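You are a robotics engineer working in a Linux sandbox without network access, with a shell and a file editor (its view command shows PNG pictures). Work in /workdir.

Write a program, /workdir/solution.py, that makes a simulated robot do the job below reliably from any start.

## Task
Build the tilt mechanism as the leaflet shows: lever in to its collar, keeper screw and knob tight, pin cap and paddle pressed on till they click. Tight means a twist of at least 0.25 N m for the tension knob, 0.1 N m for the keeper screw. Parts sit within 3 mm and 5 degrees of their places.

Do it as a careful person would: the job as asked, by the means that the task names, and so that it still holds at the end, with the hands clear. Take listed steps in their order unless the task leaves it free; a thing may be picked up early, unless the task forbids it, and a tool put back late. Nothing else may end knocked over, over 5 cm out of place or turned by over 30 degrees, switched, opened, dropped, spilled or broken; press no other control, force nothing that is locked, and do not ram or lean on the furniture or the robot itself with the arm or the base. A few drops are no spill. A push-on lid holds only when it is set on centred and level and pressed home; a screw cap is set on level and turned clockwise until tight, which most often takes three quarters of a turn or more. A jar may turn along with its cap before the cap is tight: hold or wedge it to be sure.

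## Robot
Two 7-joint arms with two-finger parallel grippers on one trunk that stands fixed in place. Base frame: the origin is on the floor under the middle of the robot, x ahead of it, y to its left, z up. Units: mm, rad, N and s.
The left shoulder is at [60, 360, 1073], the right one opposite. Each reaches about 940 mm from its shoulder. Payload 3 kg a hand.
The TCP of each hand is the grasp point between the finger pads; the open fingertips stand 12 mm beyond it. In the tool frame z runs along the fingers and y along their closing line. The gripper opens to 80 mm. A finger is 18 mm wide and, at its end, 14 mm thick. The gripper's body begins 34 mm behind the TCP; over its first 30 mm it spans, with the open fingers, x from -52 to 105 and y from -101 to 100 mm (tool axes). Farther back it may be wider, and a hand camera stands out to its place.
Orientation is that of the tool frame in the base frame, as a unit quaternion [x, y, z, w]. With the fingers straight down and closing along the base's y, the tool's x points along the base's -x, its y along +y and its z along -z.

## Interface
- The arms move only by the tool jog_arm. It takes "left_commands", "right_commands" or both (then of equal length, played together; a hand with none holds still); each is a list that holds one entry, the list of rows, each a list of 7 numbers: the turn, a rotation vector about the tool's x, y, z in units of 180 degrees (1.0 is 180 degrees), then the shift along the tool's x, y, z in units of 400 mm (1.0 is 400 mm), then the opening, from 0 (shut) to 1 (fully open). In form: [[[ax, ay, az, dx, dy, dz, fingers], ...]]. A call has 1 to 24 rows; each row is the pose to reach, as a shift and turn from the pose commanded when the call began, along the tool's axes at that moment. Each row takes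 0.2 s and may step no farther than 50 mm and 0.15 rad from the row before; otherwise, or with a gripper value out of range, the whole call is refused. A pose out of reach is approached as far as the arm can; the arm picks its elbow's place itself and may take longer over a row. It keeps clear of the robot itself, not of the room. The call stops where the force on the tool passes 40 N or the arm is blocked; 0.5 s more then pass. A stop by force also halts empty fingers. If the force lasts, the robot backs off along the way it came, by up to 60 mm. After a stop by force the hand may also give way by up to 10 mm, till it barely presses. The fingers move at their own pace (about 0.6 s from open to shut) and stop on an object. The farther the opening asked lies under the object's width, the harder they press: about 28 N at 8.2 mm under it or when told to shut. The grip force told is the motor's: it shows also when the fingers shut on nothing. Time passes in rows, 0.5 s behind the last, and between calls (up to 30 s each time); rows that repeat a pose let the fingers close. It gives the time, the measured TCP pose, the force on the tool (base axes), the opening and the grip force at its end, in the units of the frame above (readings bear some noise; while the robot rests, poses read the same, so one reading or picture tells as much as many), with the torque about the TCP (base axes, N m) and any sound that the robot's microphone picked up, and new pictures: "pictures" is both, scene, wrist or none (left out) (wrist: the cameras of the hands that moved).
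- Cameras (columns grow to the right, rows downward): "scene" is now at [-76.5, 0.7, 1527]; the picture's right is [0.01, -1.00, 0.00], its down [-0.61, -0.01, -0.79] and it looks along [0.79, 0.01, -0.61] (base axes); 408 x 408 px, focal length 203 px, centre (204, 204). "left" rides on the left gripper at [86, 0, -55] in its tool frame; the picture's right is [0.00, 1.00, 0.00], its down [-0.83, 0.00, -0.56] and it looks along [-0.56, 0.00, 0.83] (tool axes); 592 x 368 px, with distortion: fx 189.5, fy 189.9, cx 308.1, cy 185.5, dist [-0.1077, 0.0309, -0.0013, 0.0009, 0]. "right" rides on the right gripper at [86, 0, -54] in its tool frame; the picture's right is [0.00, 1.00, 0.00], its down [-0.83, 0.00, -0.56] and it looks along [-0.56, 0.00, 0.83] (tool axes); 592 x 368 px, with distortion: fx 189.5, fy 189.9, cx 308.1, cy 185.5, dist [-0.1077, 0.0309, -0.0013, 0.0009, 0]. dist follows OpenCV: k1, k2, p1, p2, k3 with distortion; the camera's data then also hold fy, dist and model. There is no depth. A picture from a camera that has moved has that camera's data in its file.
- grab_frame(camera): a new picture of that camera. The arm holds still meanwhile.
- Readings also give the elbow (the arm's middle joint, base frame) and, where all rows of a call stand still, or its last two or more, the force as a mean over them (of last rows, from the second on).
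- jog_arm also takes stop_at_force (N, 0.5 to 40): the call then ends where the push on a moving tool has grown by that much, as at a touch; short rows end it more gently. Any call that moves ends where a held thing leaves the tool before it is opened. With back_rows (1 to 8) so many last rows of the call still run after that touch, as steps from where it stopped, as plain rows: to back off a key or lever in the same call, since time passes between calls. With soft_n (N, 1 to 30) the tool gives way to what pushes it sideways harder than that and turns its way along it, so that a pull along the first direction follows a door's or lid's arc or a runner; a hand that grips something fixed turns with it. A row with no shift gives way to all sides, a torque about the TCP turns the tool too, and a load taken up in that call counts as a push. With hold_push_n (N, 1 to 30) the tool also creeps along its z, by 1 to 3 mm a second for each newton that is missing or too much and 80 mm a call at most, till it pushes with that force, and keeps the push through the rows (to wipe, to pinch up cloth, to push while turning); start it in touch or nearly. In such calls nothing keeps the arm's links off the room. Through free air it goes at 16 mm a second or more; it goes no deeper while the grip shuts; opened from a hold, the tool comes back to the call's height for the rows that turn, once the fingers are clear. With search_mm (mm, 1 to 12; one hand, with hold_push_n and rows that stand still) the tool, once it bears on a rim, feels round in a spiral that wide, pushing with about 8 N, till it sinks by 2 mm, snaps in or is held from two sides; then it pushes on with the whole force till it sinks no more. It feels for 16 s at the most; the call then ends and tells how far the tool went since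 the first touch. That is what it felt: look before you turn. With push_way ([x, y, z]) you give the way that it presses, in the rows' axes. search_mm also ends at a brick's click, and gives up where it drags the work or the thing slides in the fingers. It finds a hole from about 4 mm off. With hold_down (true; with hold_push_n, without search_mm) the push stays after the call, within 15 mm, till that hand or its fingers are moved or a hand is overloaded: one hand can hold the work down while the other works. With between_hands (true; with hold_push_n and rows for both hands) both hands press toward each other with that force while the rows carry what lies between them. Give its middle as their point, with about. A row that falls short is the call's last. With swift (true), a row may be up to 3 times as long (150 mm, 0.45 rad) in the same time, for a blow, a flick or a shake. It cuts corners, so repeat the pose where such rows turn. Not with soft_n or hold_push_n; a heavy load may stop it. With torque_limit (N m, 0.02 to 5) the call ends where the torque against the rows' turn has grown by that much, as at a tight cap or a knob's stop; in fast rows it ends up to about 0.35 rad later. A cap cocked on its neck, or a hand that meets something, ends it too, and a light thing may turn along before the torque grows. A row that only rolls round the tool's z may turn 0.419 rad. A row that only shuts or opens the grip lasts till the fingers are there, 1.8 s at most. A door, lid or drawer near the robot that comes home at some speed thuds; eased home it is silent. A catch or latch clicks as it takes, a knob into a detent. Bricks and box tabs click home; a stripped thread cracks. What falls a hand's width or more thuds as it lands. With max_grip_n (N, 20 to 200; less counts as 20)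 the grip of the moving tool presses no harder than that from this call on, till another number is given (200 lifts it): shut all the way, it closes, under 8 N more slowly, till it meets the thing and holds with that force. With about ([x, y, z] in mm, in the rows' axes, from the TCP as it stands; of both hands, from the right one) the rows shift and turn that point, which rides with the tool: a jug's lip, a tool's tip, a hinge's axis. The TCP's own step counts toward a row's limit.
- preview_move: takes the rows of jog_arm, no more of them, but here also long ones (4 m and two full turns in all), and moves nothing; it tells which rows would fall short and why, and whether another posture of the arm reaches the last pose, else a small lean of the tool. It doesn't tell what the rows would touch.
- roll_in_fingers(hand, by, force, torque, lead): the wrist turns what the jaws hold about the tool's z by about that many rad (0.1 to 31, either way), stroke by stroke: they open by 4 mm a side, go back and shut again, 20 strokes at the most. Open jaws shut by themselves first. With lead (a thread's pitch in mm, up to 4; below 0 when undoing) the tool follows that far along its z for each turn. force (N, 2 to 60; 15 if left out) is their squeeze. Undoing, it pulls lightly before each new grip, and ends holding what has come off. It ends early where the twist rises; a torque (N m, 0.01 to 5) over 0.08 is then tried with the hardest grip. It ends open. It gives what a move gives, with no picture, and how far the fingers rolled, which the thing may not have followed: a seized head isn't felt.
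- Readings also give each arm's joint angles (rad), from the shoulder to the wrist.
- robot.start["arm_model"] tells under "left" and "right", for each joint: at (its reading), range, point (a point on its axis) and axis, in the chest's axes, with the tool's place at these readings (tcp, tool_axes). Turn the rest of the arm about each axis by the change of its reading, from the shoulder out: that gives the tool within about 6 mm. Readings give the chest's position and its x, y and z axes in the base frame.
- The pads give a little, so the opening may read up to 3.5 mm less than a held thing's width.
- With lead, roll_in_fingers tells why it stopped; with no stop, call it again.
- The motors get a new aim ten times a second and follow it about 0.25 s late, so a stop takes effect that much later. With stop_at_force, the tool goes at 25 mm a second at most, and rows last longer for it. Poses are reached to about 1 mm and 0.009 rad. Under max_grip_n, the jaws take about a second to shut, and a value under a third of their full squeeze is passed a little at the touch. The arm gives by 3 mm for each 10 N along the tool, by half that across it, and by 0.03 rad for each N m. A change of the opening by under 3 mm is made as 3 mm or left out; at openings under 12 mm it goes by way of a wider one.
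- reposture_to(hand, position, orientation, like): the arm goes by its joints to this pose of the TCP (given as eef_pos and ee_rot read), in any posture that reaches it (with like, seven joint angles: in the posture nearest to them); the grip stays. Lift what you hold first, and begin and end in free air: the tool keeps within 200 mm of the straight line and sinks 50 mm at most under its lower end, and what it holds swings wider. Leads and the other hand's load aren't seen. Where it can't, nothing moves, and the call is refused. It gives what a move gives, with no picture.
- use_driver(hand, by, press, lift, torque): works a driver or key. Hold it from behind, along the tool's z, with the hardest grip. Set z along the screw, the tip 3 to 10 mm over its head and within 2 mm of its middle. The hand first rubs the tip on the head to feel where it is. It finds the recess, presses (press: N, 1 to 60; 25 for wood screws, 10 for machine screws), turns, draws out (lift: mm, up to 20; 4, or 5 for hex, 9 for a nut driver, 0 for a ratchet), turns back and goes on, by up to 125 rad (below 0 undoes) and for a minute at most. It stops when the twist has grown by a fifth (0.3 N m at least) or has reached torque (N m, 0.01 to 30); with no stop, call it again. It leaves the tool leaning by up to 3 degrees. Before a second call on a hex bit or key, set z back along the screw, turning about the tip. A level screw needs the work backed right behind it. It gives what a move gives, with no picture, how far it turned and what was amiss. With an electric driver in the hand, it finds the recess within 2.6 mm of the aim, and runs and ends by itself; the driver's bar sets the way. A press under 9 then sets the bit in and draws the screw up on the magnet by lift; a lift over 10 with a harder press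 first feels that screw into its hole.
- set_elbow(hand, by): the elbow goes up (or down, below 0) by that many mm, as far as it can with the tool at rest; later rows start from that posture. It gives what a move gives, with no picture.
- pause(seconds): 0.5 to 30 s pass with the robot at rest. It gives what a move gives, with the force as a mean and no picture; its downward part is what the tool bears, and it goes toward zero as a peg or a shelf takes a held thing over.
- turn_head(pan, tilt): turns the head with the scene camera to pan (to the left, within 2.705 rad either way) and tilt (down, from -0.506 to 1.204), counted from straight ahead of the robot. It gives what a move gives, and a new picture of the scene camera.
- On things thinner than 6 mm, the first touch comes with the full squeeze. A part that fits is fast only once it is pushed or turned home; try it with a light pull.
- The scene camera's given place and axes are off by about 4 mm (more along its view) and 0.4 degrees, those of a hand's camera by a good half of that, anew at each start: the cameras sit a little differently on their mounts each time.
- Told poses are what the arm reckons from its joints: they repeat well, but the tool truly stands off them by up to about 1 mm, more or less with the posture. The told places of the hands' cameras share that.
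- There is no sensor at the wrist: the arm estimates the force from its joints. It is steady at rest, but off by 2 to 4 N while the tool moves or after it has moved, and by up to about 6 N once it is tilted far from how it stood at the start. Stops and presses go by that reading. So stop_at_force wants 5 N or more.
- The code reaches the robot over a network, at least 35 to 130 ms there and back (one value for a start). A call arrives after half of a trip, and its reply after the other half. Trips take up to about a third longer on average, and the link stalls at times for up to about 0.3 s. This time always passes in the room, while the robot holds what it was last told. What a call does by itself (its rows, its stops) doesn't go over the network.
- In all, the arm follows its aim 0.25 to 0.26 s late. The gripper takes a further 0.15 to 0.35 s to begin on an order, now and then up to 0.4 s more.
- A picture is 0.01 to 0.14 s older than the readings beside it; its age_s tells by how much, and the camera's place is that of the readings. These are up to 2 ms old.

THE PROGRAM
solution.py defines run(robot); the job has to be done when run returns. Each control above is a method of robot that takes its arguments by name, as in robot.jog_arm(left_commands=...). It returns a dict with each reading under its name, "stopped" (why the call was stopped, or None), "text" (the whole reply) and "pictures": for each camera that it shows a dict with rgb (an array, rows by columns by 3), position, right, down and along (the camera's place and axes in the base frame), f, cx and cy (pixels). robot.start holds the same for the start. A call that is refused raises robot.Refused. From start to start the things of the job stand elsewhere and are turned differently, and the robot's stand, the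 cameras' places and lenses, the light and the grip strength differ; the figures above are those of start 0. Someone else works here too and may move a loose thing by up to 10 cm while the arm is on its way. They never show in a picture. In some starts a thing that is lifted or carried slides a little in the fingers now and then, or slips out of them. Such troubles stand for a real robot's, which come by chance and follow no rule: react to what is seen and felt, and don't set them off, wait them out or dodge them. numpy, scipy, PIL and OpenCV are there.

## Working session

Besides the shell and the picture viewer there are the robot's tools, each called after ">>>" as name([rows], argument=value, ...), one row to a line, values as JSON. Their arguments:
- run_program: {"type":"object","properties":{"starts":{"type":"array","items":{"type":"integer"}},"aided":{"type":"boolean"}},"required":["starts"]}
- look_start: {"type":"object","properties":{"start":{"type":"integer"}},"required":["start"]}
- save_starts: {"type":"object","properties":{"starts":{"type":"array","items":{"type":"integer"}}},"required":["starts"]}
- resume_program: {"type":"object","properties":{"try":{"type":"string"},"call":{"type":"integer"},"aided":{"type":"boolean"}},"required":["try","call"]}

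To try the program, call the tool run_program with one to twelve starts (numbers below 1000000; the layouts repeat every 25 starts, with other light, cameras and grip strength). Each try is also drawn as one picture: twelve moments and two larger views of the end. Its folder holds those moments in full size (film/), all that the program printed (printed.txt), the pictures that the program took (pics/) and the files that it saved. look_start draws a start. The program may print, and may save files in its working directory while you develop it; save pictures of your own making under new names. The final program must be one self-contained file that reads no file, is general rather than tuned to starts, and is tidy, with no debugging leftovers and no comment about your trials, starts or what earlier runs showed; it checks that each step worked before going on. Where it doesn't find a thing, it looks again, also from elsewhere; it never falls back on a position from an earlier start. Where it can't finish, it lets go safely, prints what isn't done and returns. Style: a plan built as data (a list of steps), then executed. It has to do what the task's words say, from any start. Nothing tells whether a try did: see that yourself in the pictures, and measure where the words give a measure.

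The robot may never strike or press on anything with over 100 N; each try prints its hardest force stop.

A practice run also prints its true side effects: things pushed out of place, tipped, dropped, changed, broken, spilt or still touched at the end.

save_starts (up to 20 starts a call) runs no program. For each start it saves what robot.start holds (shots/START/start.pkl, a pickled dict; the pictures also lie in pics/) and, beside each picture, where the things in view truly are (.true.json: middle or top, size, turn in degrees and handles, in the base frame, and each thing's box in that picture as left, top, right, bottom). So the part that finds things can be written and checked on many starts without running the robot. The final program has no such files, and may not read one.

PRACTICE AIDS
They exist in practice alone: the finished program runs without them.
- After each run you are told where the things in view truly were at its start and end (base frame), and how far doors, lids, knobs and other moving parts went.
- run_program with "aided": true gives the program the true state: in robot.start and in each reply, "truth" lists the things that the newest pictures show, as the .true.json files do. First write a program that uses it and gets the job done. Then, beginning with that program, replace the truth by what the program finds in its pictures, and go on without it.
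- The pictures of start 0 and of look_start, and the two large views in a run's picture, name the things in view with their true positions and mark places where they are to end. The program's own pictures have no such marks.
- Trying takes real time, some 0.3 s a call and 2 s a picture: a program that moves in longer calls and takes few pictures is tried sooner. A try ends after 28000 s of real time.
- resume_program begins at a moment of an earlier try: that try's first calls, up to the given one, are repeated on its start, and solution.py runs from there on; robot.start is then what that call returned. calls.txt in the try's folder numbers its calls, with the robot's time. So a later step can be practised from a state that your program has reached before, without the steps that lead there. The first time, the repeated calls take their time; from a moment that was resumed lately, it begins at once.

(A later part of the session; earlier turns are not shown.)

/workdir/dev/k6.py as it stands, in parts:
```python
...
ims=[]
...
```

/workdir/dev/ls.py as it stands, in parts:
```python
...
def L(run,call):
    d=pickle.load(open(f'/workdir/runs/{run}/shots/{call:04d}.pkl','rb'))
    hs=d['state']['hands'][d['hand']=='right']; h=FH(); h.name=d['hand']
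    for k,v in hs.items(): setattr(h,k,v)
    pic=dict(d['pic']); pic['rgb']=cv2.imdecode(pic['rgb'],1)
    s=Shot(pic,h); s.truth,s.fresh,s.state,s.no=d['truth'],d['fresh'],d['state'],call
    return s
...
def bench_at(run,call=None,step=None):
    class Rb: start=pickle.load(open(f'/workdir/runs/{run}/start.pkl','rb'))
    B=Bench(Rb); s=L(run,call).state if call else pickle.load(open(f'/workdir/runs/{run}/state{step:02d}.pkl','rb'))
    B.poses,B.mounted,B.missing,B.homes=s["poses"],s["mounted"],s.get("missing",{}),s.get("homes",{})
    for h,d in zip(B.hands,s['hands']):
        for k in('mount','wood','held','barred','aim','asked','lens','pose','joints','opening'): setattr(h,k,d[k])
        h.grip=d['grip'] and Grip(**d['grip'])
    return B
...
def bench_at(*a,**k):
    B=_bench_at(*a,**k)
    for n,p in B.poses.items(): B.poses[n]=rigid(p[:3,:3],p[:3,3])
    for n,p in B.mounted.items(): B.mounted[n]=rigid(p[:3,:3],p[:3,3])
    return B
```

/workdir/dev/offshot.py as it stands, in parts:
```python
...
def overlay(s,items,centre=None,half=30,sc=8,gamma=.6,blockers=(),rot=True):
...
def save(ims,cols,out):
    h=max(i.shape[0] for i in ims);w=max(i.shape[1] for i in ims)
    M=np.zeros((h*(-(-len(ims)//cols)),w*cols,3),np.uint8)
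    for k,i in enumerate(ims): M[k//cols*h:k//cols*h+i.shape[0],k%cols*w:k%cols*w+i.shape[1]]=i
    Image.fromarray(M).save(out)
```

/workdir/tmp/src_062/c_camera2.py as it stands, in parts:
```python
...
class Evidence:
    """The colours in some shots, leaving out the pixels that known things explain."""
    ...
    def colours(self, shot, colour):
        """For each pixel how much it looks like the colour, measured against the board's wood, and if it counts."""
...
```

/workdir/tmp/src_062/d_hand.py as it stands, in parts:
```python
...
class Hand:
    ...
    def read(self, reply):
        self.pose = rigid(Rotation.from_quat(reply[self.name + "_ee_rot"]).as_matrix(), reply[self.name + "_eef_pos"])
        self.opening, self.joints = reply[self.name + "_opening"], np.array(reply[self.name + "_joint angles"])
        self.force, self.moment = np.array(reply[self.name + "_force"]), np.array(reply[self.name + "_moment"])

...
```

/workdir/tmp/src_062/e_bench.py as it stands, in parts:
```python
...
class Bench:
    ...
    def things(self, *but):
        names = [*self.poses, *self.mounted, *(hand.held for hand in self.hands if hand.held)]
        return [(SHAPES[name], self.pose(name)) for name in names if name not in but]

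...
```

```bash
cd /workdir; export OMP_NUM_THREADS=1; python3 /tmp/q4.py | cut -c1-150; sed -n 1,184p src/c_camera.py | sed -n 1,135p
```

```text
0 [[19, 19], [12, 12], [13, 13]]
0.15 [[17, 17], [12, 12], [14, 14]]
0.3 [[16, 16], [15, 15], [16, 16]]
0.5 [[19, 19], [17, 17], [19, 19]]
0.8 [[20, 20], [18, 18], [19, 19]]
033/18 230 sleeve 2 z764 t16 new s16 c81 e5/63 u1 o-11 
038/33 330 knob 2 z770 t0 new s23 c101 e6/172 u2 o-30 
048/37 252 sleeve 2 z764 t16 new s16 c106 e7/18 u1 o-33 | had old s21 c69 e5/8 u-6 o-35
058/61 429 lever 2 z757 t92 old s 7 c25 e104/0 u-0 o-52 
059/67 134 housing 3 z795 t18 new s10 c125 e10/26 u-1 o-6 
059/81 541 sleeve 3 z763 t90 new s 8 c64 e8/76 u1 o-32 
060/87 229 sleeve 2 z764 t16 new s15 c104 e5/18 u0 o-33 | had old s21 c71 e5/10 u-6 o-34
063/100 111 housing 3 z787 t0 old s27 c118 e6/0 u-1 o-5 | had old s14 c71 e1/0 u-0 o-12
063/112 272 sleeve 3 z764 t15 old s19 c77 e5/8 u-6 o-35 GOOD
033/14 499 knob 2 z770 t0 new s24 c116 e3/179 u3 o-48 
033/15 270 cap 2 z778 t90 new s40 c130 e1/20 u19 o1 | had new s40 c129 e2/14 u19 o1
038/27 553 screwdriver 2 z762 t79 new s59 c78 e8/0 u2 o-37 | had old s49 c54 e3/0 u0 o-34
038/34 255 sleeve 2 z765 t22 new s19 c78 e9/17 u1 o-26 
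048/37 310 knob 2 z761 t0 new s14 c93 e23/22 u-0 o-59 
048/52 485 screwdriver 3 z764 t65 old s31 c61 e6/0 u5 o-4 | had old s24 c51 e4/0 u0 o0
059/66 775 keeper 2 z813 t42 new s10 c 0 e32/4 u3 o14 
059/67 343 sleeve 3 z764 t15 old s22 c55 e5/10 u-7 o-0 GOOD
059/79 407 knob 3 z763 t7 old s22 c114 e1/2 u-1 o-1 GOOD
negatives
033/14 307 spring 2 False old s40 c62 e999/0 u-2 o-64 [810. 241. 767.]
033/15 185 cap 2 False new s22 c49 e999/0 u6 o-16 [ 658. -361.  766.]
033/4 303 pin 2 True old s20 c 3 e999/0 u-4 o-7 [623. 554. 749.]
033/8 209 pin 2 False new s22 c45 e999/0 u62 o-9 [776. 575. 831.]
033/8 258 pin 2 True old s19 c-7 e999/0 u-5 o-45 [ 668. -354.  749.]
038/28 115 knob 2 False new s28 c50 e999/0 u-3 o-23 [699. 382. 775.]
048/42 288 washer 3 True new s64 c123 e999/0 u0 o-66 [767. 208. 752.]
048/53 75 stop 2 False new s39 c62 e999/0 u-3 o-27 [871. 302. 759.]
058/50 154 cap 2 False new s18 c14 e999/0 u-1 o-20 [ 840. -383.  758.]
058/64 78 stop 2 False new s15 c 9 e999/0 u6 o-66 [811. 207. 768.]
059/65 434 knob 3 False new s28 c116 e999/0 u2 o-41 [760. 506. 770.]
059/66 851 keeper 3 True new s23 c47 e999/0 u3 o-14 [890. 464. 760.]
059/67 366 sleeve 2 False new s22 c45 e999/0 u-1 o1 [684. 414. 775.]
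059/67 428 sleeve 3 True old s40 c41 e999/0 u-0 o-3 [680. 411. 767.]
059/69 219 cap 3 True new s61 c77 e999/0 u-2 o-13 [ 803. -296.  756.]
059/75 353 sleeve 2 True new s43 c85 e999/0 u-1 o-61 [669. 528. 759.]
059/75 825 keeper 3 False new s22 c 9 e999/0 u35 o5 [822. 474. 807.]
059/80 350 spring 3 True new s31 c16 e999/0 u-2 o-24 [920. 227. 767.]
059/81 181 pin 3 True new s48 c55 e999/0 u0 o-28 [705. 246. 756.]
059/82 82 stop 2 False new s69 c105 e999/0 u-1 o-24 [869. 152. 756.]
063/109 218 spring 3 True new s54 c98 e999/0 u1 o-43 [800. 310. 769.]
033/10 277 cap 2 False new s51 c130 e999/0 u18 o0 [681. -17. 776.]
033/12 327 cap 2 False new s39 c134 e999/0 u19 o-1 [670.  29. 776.]
033/14 401 washer 2 False new s49 c60 e999/0 u-1 o-0 [766. 310. 756.]
033/4 296 pin 2 True old s27 c18 e999/0 u-4 o-2 [628. 553. 748.]
033/8 249 pin 2 True old s34 c32 e999/0 u-6 o-45 [ 671. -354.  749.]
033/8 267 pin 2 True old s35 c27 e999/0 u-3 o-16 [ 742. -354.  749.]
048/54 322 knob 2 False new s22 c77 e999/0 u-0 o-15 [649. 538. 777.]
059/66 799 keeper 3 False old s15 c-6 e999/0 u14 o-33 [ 555. -290.  781.]
059/69 81 stop 3 True new s67 c71 e999/0 u-0 o-11 [656. 470. 760.]
059/69 122 stop 2 True old s62 c92 e999/0 u0 o-78 [619. 639. 747.]
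059/75 83 stop 2 False new s82 c112 e999/0 u-0 o-39 [799. 201. 756.]
059/75 601 keeper 3 False old s15 c-2 e999/0 u3 o-99 [ 867. -466.  771.]
059/76 362 washer 3 True new s32 c39 e999/0 u1 o-2 [756. 433. 762.]
059/78 281 cap 2 False new s82 c93 e999/0 u-1 o-30 [ 757. -363.  756.]
059/79 45 stop 2 False new s71 c70 e999/0 u0 o-6 [674. 245. 756.]
059/80 529 knob 3 False new s14 c129 e999/0 u0 o-45 [694. 471. 771.]
059/81 321 spring 3 False new s22 c56 e999/0 u-1 o-51 [843. 346. 766.]
059/81 562 sleeve 3 True old s34 c88 e999/0 u-1 o-39 [739. 601. 758.]
71


# ---------------------------------------------------------------- pictures and edge fitting

def camera_pose(picture):
    return rigid(np.column_stack([picture["right"], picture["down"], picture["along"]]), picture["position"])


class Shot:
    """One picture of a hand's camera, with where it was taken from."""

    def __init__(self, picture, hand):
        self.rgb = np.asarray(picture["rgb"], np.float32)
        self.smooth = cv2.GaussianBlur(self.rgb, (0, 0), 0.6)
        self.focal = np.array([picture["f"], picture["fy"]])
        self.centre = np.array([picture["cx"], picture["cy"]])
        self.dist = np.array(picture["dist"], float)
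        self.told, self.hand, self.tool, self.opening = camera_pose(picture), hand, hand.pose, hand.opening
        self.blockers = [(hand.shape(), hand.pose)]

    @property
    def camera(self):
        return self.told @ twist(self.hand.mount)

    @cached_property
    def tone(self):
        return cv2.GaussianBlur(np.log(self.rgb.mean(2) + 15), (0, 0), 1)

    @cached_property
    def grain(self):
        """The cosine and sine of twice the direction of the short edges, fading where they are faint."""
        x, y = (cv2.Sobel(np.log(self.smooth + 15), -1, *order, scale=1 / 8) for order in ((1, 0), (0, 1)))
        grain = np.dstack([(y * y - x * x).mean(2), -2 * (x * y).mean(2)]) / ((x * x + y * y).mean(2, keepdims=True) + 0.03 ** 2)
        half = np.arctan2(grain[..., 1], grain[..., 0]) / 2
        pixels, along = np.indices(half.shape[::-1]).T, np.dstack([np.cos(half), np.sin(half)])
        goes_on = np.min([(self.sample(grain, pixels + k * along) * unit(grain)).sum(2) for k in (-15, 15)], 0)
        return np.float32(grain * ramp(goes_on, 0.3, 0.1)[..., None])

    def _distort(self, x, y):
        k1, k2, p1, p2, k3 = self.dist
        r2 = np.minimum(x * x + y * y, 5)
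        k = 1 + r2 * (k1 + r2 * (k2 + r2 * k3))
        return np.stack([x * k + 2 * p1 * x * y + p2 * (r2 + 2 * x * x), y * k + p1 * (r2 + 2 * y * y) + 2 * p2 * x * y], -1)

    def project(self, points):
        c = apply(inv(self.camera), points)
        depth = np.maximum(c[..., 2], 1e-3)
        return self._distort(c[..., 0] / depth, c[..., 1] / depth) * self.focal + self.centre

    def rays(self, pixels):
        goal = (np.asarray(pixels, float) - self.centre) / self.focal
        xy = goal.copy()
        for _ in range(12):
            xy += goal - self._distort(xy[..., 0], xy[..., 1])
        return unit(np.concatenate([xy, np.ones_like(xy[..., :1])], -1) @ self.camera[:3, :3].T)

    def sees(self, points, blockers=(), margin=1.2):
        """Which points lie inside the picture and behind none of the blockers."""
        u, v = self.project(points).T
        seen = (u > 4) & (v > 4) & (u < self.rgb.shape[1] - 5) & (v < self.rgb.shape[0] - 5)
        eye = self.camera[:3, 3]
        for shape, pose in [*self.blockers, *blockers]:
            if seen.any():
                back = inv(pose)
                solids = shape if shape is not self.blockers[0][0] else shape.front
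                seen[seen] = ~solids.hides(apply(back, points[seen]), apply(back, eye), margin)
        return seen

    def sample(self, image, pixels, method=cv2.INTER_LINEAR):
        grid = np.asarray(pixels, np.float32).reshape(-1, 2)
        rows = -(-len(grid) // 4096)
        padded = np.resize(grid, (rows, min(len(grid), 4096), 2))
        values = cv2.remap(image, padded[..., 0], padded[..., 1], method, borderMode=cv2.BORDER_REPLICATE)
        return values.reshape(-1, *image.shape[2:])[:len(grid)].reshape(*np.shape(pixels)[:-1], *image.shape[2:])

    def outline(self, shape, pose, blockers=(), everything=False):
        """The model's visible edge points, their pixels and the edges' normals in the picture."""
        points, tangents = shape.edges(apply(inv(pose), self.camera[:3, 3]))
        points, tangents = apply(pose, points), tangents @ pose[:3, :3].T
        if not everything:
            seen = self.sees(points, blockers)
            points, tangents = points[seen], tangents[seen]
        pixels = self.project(points)
        along = unit(self.project(points + 0.1 * tangents) - pixels)
        return points, pixels, along[:, ::-1] * (-1, 1)

    def along_edges(self, shape, pose, moves):
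        """How many of the model's edge points have an edge of their direction, for each move in the picture."""
        eye = apply(inv(pose), self.camera[:3, 3])
        points, tangents = shape.edges(eye)
        pixels = self.project(apply(pose, points))
        x, y = unit(self.project(apply(pose, points + 0.1 * tangents)) - pixels).T
        wanted = np.c_[x * x - y * y, 2 * x * y] * norm(np.cross(tangents, unit(eye)))[:, None]
        return (self.sample(self.grain, pixels + moves) * wanted).sum((-1, -2))

    def match(self, shape, pose, reach, blockers=(), everything=False):
        """Looks across each model edge for the picture's edge.

        Returns the points, the pixels that each moves across its edge per mm, the edge's offset and its weight.
        """
        points, pixels, normals = self.outline(shape, pose, blockers, everything)
        if not len(points):
            return points, points, np.zeros(0), np.zeros(0)
        steps = np.arange(-reach - 1, reach + 1.01, 0.5)
        across = pixels[:, None] + normals[:, None] * steps[:, None]
        along = (normals[:, ::-1] * (1, -1))[:, None]
        profile = sum(self.sample(self.smooth, across + k * along, cv2.INTER_CUBIC) for k in (-1, 0, 1)) / 3
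        slope, steps = norm(profile[:, 2:] - profile[:, :-2]), steps[1:-1]
        middle = slope[:, 1:-1]
        peaks = (middle > slope[:, :-2]) & (middle >= slope[:, 2:])
        merit = peaks * np.sqrt(middle) * np.exp(-0.85 * (steps[1:-1] / reach) ** 2)
        i, j = np.arange(len(points)), merit.argmax(1) + 1
        a, b, c = slope[i, j - 1], slope[i, j], slope[i, j + 1]
        offsets = steps[j] + np.clip(0.25 * (a - c) / np.minimum(a - 2 * b + c, -1e-6), -0.5, 0.5)
        gains = np.stack([((self.project(points + 0.1 * axis) - pixels) * normals).sum(1) * 10 for axis in np.eye(3)], 1)
        return points, gains, offsets, np.clip((b - 5) / 20, 0, 1) * peaks.any(1)


def leverage(points, gains, axes):
    """Pixels per mm of shift and per degree of turn about the axes of a pose."""
    turning = np.cross(points - axes[:3, 3], gains) * np.pi / 180
    return np.hstack([gains @ axes[:3, :3], turning @ axes[:3, :3]])


def robust_step(jacobian, offsets, weights, slack, so_far, reach):
    """A least-squares step that disregards outliers and is drawn back by the slack."""
    prior, step = 1 / np.maximum(np.asarray(slack, float), 1e-4) ** 2, np.zeros(len(slack))
    for width in (0.6, 0.4, 0.3, 0.25, 0.25):
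        w = weights / (1 + ((offsets - jacobian @ step) / (max(reach, 1.6) * width)) ** 2) ** 2
        step = np.linalg.solve(jacobian.T @ (jacobian * w[:, None]) + np.diag(prior), jacobian.T @ (w * offsets) - prior * so_far)
    return step


@dataclass
class Fit:
```

```bash
cd /workdir; sed -n 135,184p src/c_camera.py; sed -n 95,245p src/a_geometry.py
```

```text
class Fit:
    pose: np.ndarray
    support: float  # the share of the visible edge that the pictures confirm
    count: int


def fit(shape, pose, shots, slack, reaches=(4, 3, 2, 1.5), blockers=(), axes=None):
    """Moves a model onto its edges in the shots. slack: how far it may shift along and turn about the axes."""
    axes = shift(apply(pose, shape.corners.mean(0))) if axes is None else axes
    delta, now = np.zeros(6), pose
    for reach in reaches:
        points, gains, offsets, weights = map(np.concatenate, zip(*(s.match(shape, now, reach, blockers) for s in shots)))
        jacobian = leverage(points, gains, axes @ shift(delta[:3]))
        step = robust_step(jacobian, offsets, weights, slack, delta, reach)
        delta = delta + step
        now = axes @ twist(delta) @ inv(axes) @ pose
    support = (weights * np.exp(-((offsets - jacobian @ step) / 0.7) ** 2)).sum() / max(len(weights), 1)
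    return Fit(rigid(now[:3, :3], now[:3, 3]), support, len(weights))


def find_pads(hand, shots):
    """A first value of how the camera sits on its mount, from where the dark pads show."""
    grid = np.arange(-8, 8.1, 0.5)
    trials = np.array([(x, y, z) for z in np.arange(-13, 12, 1.0) for x in grid for y in grid])
    merit = np.zeros(len(trials))
    hand.mount = np.zeros(6)
    for shot in shots:
        points, pixels, normals = shot.outline(pad_marks(shot.opening), shot.tool, everything=True)
        middles = np.outer(np.sign(apply(inv(shot.tool), points)[:, 1]), (0, shot.opening / 2 + 4, 0)) + Z
        normals = normals * np.sign(((pixels - shot.project(apply(shot.tool, middles))) * normals).sum(1))[:, None]
        moved = shot.project(points - (trials @ shot.camera[:3, :3].T)[:, None])
        merit += np.tanh(2 * (shot.sample(shot.tone, moved + normals) - shot.sample(shot.tone, moved - normals))).mean(1)
    hand.mount[:3] = trials[merit.argmax()]


def calibrate(hand, shots, plate=None):
    """Refines the camera's mount from the pads and, if given, from the plate, whose refined pose is returned."""
    slack, delta = np.array([2, 2, 3, 0.25, 0.25, 0.25, 5, 5, 5, 0.05, 0.05, 2]), np.zeros(6)
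    for reach in (2.5, 2, 1.5, 1.5):
        blocks = []
        for shot in shots:
            points, gains, offsets, weights = shot.match(pad_marks(shot.opening), shot.tool, reach, everything=True)
            blocks.append((np.c_[-leverage(points, gains, shot.camera), 0 * gains, 0 * gains], offsets, weights * 8 / len(shots)))
            if plate is not None:
                now = plate @ twist(delta)
                points, gains, offsets, weights = shot.match(SHAPES["plate"], now, reach)
                blocks.append((np.c_[-leverage(points, gains, shot.camera), leverage(points, gains, now)], offsets, weights * 0.3))
        step = robust_step(*map(np.concatenate, zip(*blocks)), slack, np.r_[hand.mount, delta], reach)
        hand.mount, delta = hand.mount + step[:6], delta + step[6:]
    return None if plate is None else plate @ twist(delta)

def frame(z, origin=(0, 0, 0)):
    """A pose whose z axis is the given direction and whose y axis is level."""
    z = unit(z)
    y = unit(np.cross(Z, z)) if abs(z[2]) < 0.9999 else Y
    pose = shift(origin)
    pose[:3, :3] = np.column_stack([np.cross(y, z), y, z])
    return pose


def about(pose, point, rotation):
    return shift(point) @ rotation @ shift(-np.asarray(point)) @ pose


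def blend(a, b, share):
    v = rotvec(inv(a) @ b)
    pose = a @ turn(v, norm(v) * share)
    pose[:3, 3] = a[:3, 3] + share * (b[:3, 3] - a[:3, 3])
    return pose


DOWN = turn(Y, 180)


# ---------------------------------------------------------------- solid models

class Shape:
    """A union of convex solids, with the edges that a camera can see and a cloud of surface points."""

    def __init__(self, step=3.0):
        self.step = step
        self.solids, self.rods = [], []
        self.points = self.tangents = self.cloud = self.corners = np.zeros((0, 3))

    @property
    def middle(self):
        return (self.corners.min(0) + self.corners.max(0)) / 2

    @property
    def size(self):
        return np.ptp(self.corners, axis=0)

    def between(self, low, high):
        return self.cloud[(self.cloud[:, 2] >= low) & (self.cloud[:, 2] <= high)]

    def _edge(self, points, tangents):
        self.points = np.vstack([self.points, points])
        self.tangents = np.vstack([self.tangents, np.broadcast_to(tangents, np.shape(points))])
        return self

    def line(self, a, b):
        a, b = np.array(a, float), np.array(b, float)
        n = int(norm(b - a) / self.step + 0.4)
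        return self._edge(a + (b - a) * ((np.arange(n) + 0.5) / max(n, 1))[:, None], unit(b - a))

    def loop(self, corners):
        for i in range(len(corners)):
            self.line(corners[i - 1], corners[i])
        return self

    def ring(self, centre, axis, radius):
        u, v = frame(axis)[:3, :2].T
        n = max(12, int(2 * np.pi * radius / self.step) // 4 * 4)
        t = np.arange(n)[:, None] * 2 * np.pi / n
        return self._edge(centre + radius * (u * np.cos(t) + v * np.sin(t)), v * np.cos(t) - u * np.sin(t))

    def _solid(self, low, high, normals):
        """Adds the convex solid between two matching outlines."""
        corners = np.vstack([low, high])
        self.solids.append((normals, (corners @ normals.T).max(0)))
        self.corners = np.vstack([self.corners, corners])
        spans = lambda a, b, gap: np.linspace(a, b, int(np.max(norm(b - a)) / gap) + 2)
        rims = [np.vstack([spans(c[i - 1], c[i], 4)[1:] for i in range(len(c))]) for c in (low, high)]
        if len(rims[0]) != len(rims[1]):
            rims = [low, high]
        caps = [spans(r[::2], r.mean(0) + 0 * r[::2], 8).reshape(-1, 3) for r in rims]
        walls = [spans(low, high, 4).reshape(-1, 3), spans(rims[0][::2], rims[1][::2], 8).reshape(-1, 3)]
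        cloud = np.vstack([self.cloud, *rims, *walls, *caps])
        self.cloud = cloud[np.sort(np.unique(np.round(cloud / 3), axis=0, return_index=True)[1])]

    def prism(self, outline, low, high, axes=(0, 1, 2), edges=True):
        basis = np.eye(3)[list(axes)]
        a, b = (np.c_[np.array(outline, float), np.full(len(outline), h)] @ basis for h in (low, high))
        sides = unit(np.cross(np.roll(a, -1, 0) - a, basis[2]))
        sides *= np.sign(((a - a.mean(0)) * sides).sum(1))[:, None]
        self._solid(a, b, np.vstack([sides, basis[2], -basis[2]]))
        if edges:
            self.loop(a).loop(b)
            for p, q in zip(a, b):
                self.line(p, q)
        return self

    def box(self, x, y, z, edges=True):
        return self.prism([(x[0], y[0]), (x[1], y[0]), (x[1], y[1]), (x[0], y[1])], *z, edges=edges)

    def rod(self, low, high, radius, top=None, at=(0, 0), rims=(True, True), edges=True):
        """A cylinder or cone along z."""
        top = radius if top is None else top
        a, b = np.array([*at, low], float), np.array([*at, high], float)
        t = np.arange(16)[:, None] * np.pi / 8
        out = X * np.cos(t) + Y * np.sin(t)
        sides = unit(np.c_[out[:, :2], np.full(16, (radius - top) / (high - low))])
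        self._solid(a + out * radius, b + out * top, np.vstack([sides, Z, -Z]))
        if edges:
            self.rods.append((a, b, radius, top))
            for wanted, centre, r in zip(rims, (a, b), (radius, top)):
                if wanted:
                    self.ring(centre, Z, r)
        return self

    def turned(self, *profile):
        """A solid of revolution about z through the given (height, radius) pairs."""
        profile = [(profile[0][0], 0), *profile, (profile[-1][0], 0)]
        for before, (z0, r0), (z1, r1), after in zip(profile, profile[1:], profile[2:], profile[3:]):
            if z1 > z0:
                self.rod(z0, z1, r0, r1, rims=(before[0] == z0 and before[1] < r0, after[0] == z1 and after[1] < r1))
        return self

    def edges(self, eye):
        """The edge points and their tangents that are seen from eye."""
        points, tangents = [self.points], [self.tangents]
        for a, b, r0, r1 in self.rods:
            n = int((b[2] - a[2]) / self.step + 0.4)
            toward = (eye - a) * (1, 1, 0)
            c = min(r0 / max(norm(toward), 1e-6), 1)
            share = ((np.arange(n) + 0.5) / max(n, 1))[:, None]
            for side in (1, -1):
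                out = unit(toward) * c + side * np.cross(Z, unit(toward)) * np.sqrt(1 - c * c)
                points.append(a + (b - a) * share + out * (r0 + (r1 - r0) * share))
                tangents.append(np.tile(unit(b - a + out * (r1 - r0)), (n, 1)))
        points, tangents = np.vstack(points), np.vstack(tangents)
        seen = ~self.hides(points, eye, -0.2)
        return points[seen], tangents[seen]

    def hides(self, points, eye, grow):
        """Which points have a part of the shape between them and the eye."""
        def crosses(normals, offsets, points):
            rate = normals @ (eye - points).T
            t = ((offsets + grow)[:, None] - normals @ points.T) / np.where(np.abs(rate) < 1e-9, 1e-9, rate)
            return np.where(rate <= -1e-9, t, 0).max(0, initial=0) < np.where(rate > -1e-9, t, 1).min(0, initial=1)

        if not self.solids:
            return np.zeros(len(points), bool)
        hidden = crosses(np.vstack([np.eye(3), -np.eye(3)]), np.r_[self.corners.max(0), -self.corners.min(0)], points)
        if hidden.any():
            hidden[hidden] = np.any([crosses(*solid, points[hidden]) for solid in self.solids], 0)
        return hidden

    def distance(self, points):
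        """A lower bound of each point's distance from the shape, negative inside."""
        return np.min([(normals @ points.T - offsets[:, None]).max(0) for normals, offsets in self.solids], 0)
```

```bash
cd /workdir; export OMP_NUM_THREADS=1; cat > /tmp/q6.py <<'E'
exec(open('dev/ls.py').read())
R='061_start100'; B=bench_at(R,499); ims=[]
for k in (499,502,506,513):
    s=L(R,k); c=np.array((660,-125,752.))
    ims.append(overlay(s,[],c,half=60,sc=3))
    E=Evidence([s],B.board,B.things()); l=E.colours(s,'speck'); s2=L(R,k); s2.rgb=np.float32(np.dstack([l[...,0],l[...,0],l[...,1]*.5])*255); ims.append(overlay(s2,[],c,half=60,sc=3))
save(ims,4,'/tmp/o.png')
E
python3 /tmp/q6.py; cat dev/offshot.py | sed -n '/def overlay/,$p'
```

```text
def overlay(s,items,centre=None,half=30,sc=8,gamma=.6,blockers=(),rot=True):
    if centre is None: x0=y0=0; H,W=s.rgb.shape[:2]
    else:
        c=s.project(np.array([centre],float))[0]; x0,y0=int(c[0])-half,int(c[1])-half; H=W=2*half
    M=np.array([[sc,0,-(x0-.5)*sc-.5],[0,sc,-(y0-.5)*sc-.5]],float)
    im=cv2.warpAffine((255*(s.rgb/255)**gamma).astype(np.uint8),M,(int(W*sc),int(H*sc)),flags=cv2.INTER_CUBIC)
    for k,(sh,p) in enumerate(items):
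        _,px,_=s.outline(sh,p,blockers)
        for q in np.clip(np.nan_to_num(px@M[:,:2].T+M[:,2]),-9999,9999): cv2.circle(im,(int(round(q[0])),int(round(q[1]))),1 if sc>3 else 0,[(0,255,0),(255,0,255),(0,255,255),(255,255,0)][k%4],-1)
    return im[::-1,::-1].copy() if rot else im
def save(ims,cols,out):
    h=max(i.shape[0] for i in ims);w=max(i.shape[1] for i in ims)
    M=np.zeros((h*(-(-len(ims)//cols)),w*cols,3),np.uint8)
    for k,i in enumerate(ims): M[k//cols*h:k//cols*h+i.shape[0],k%cols*w:k%cols*w+i.shape[1]]=i
    Image.fromarray(M).save(out)
```

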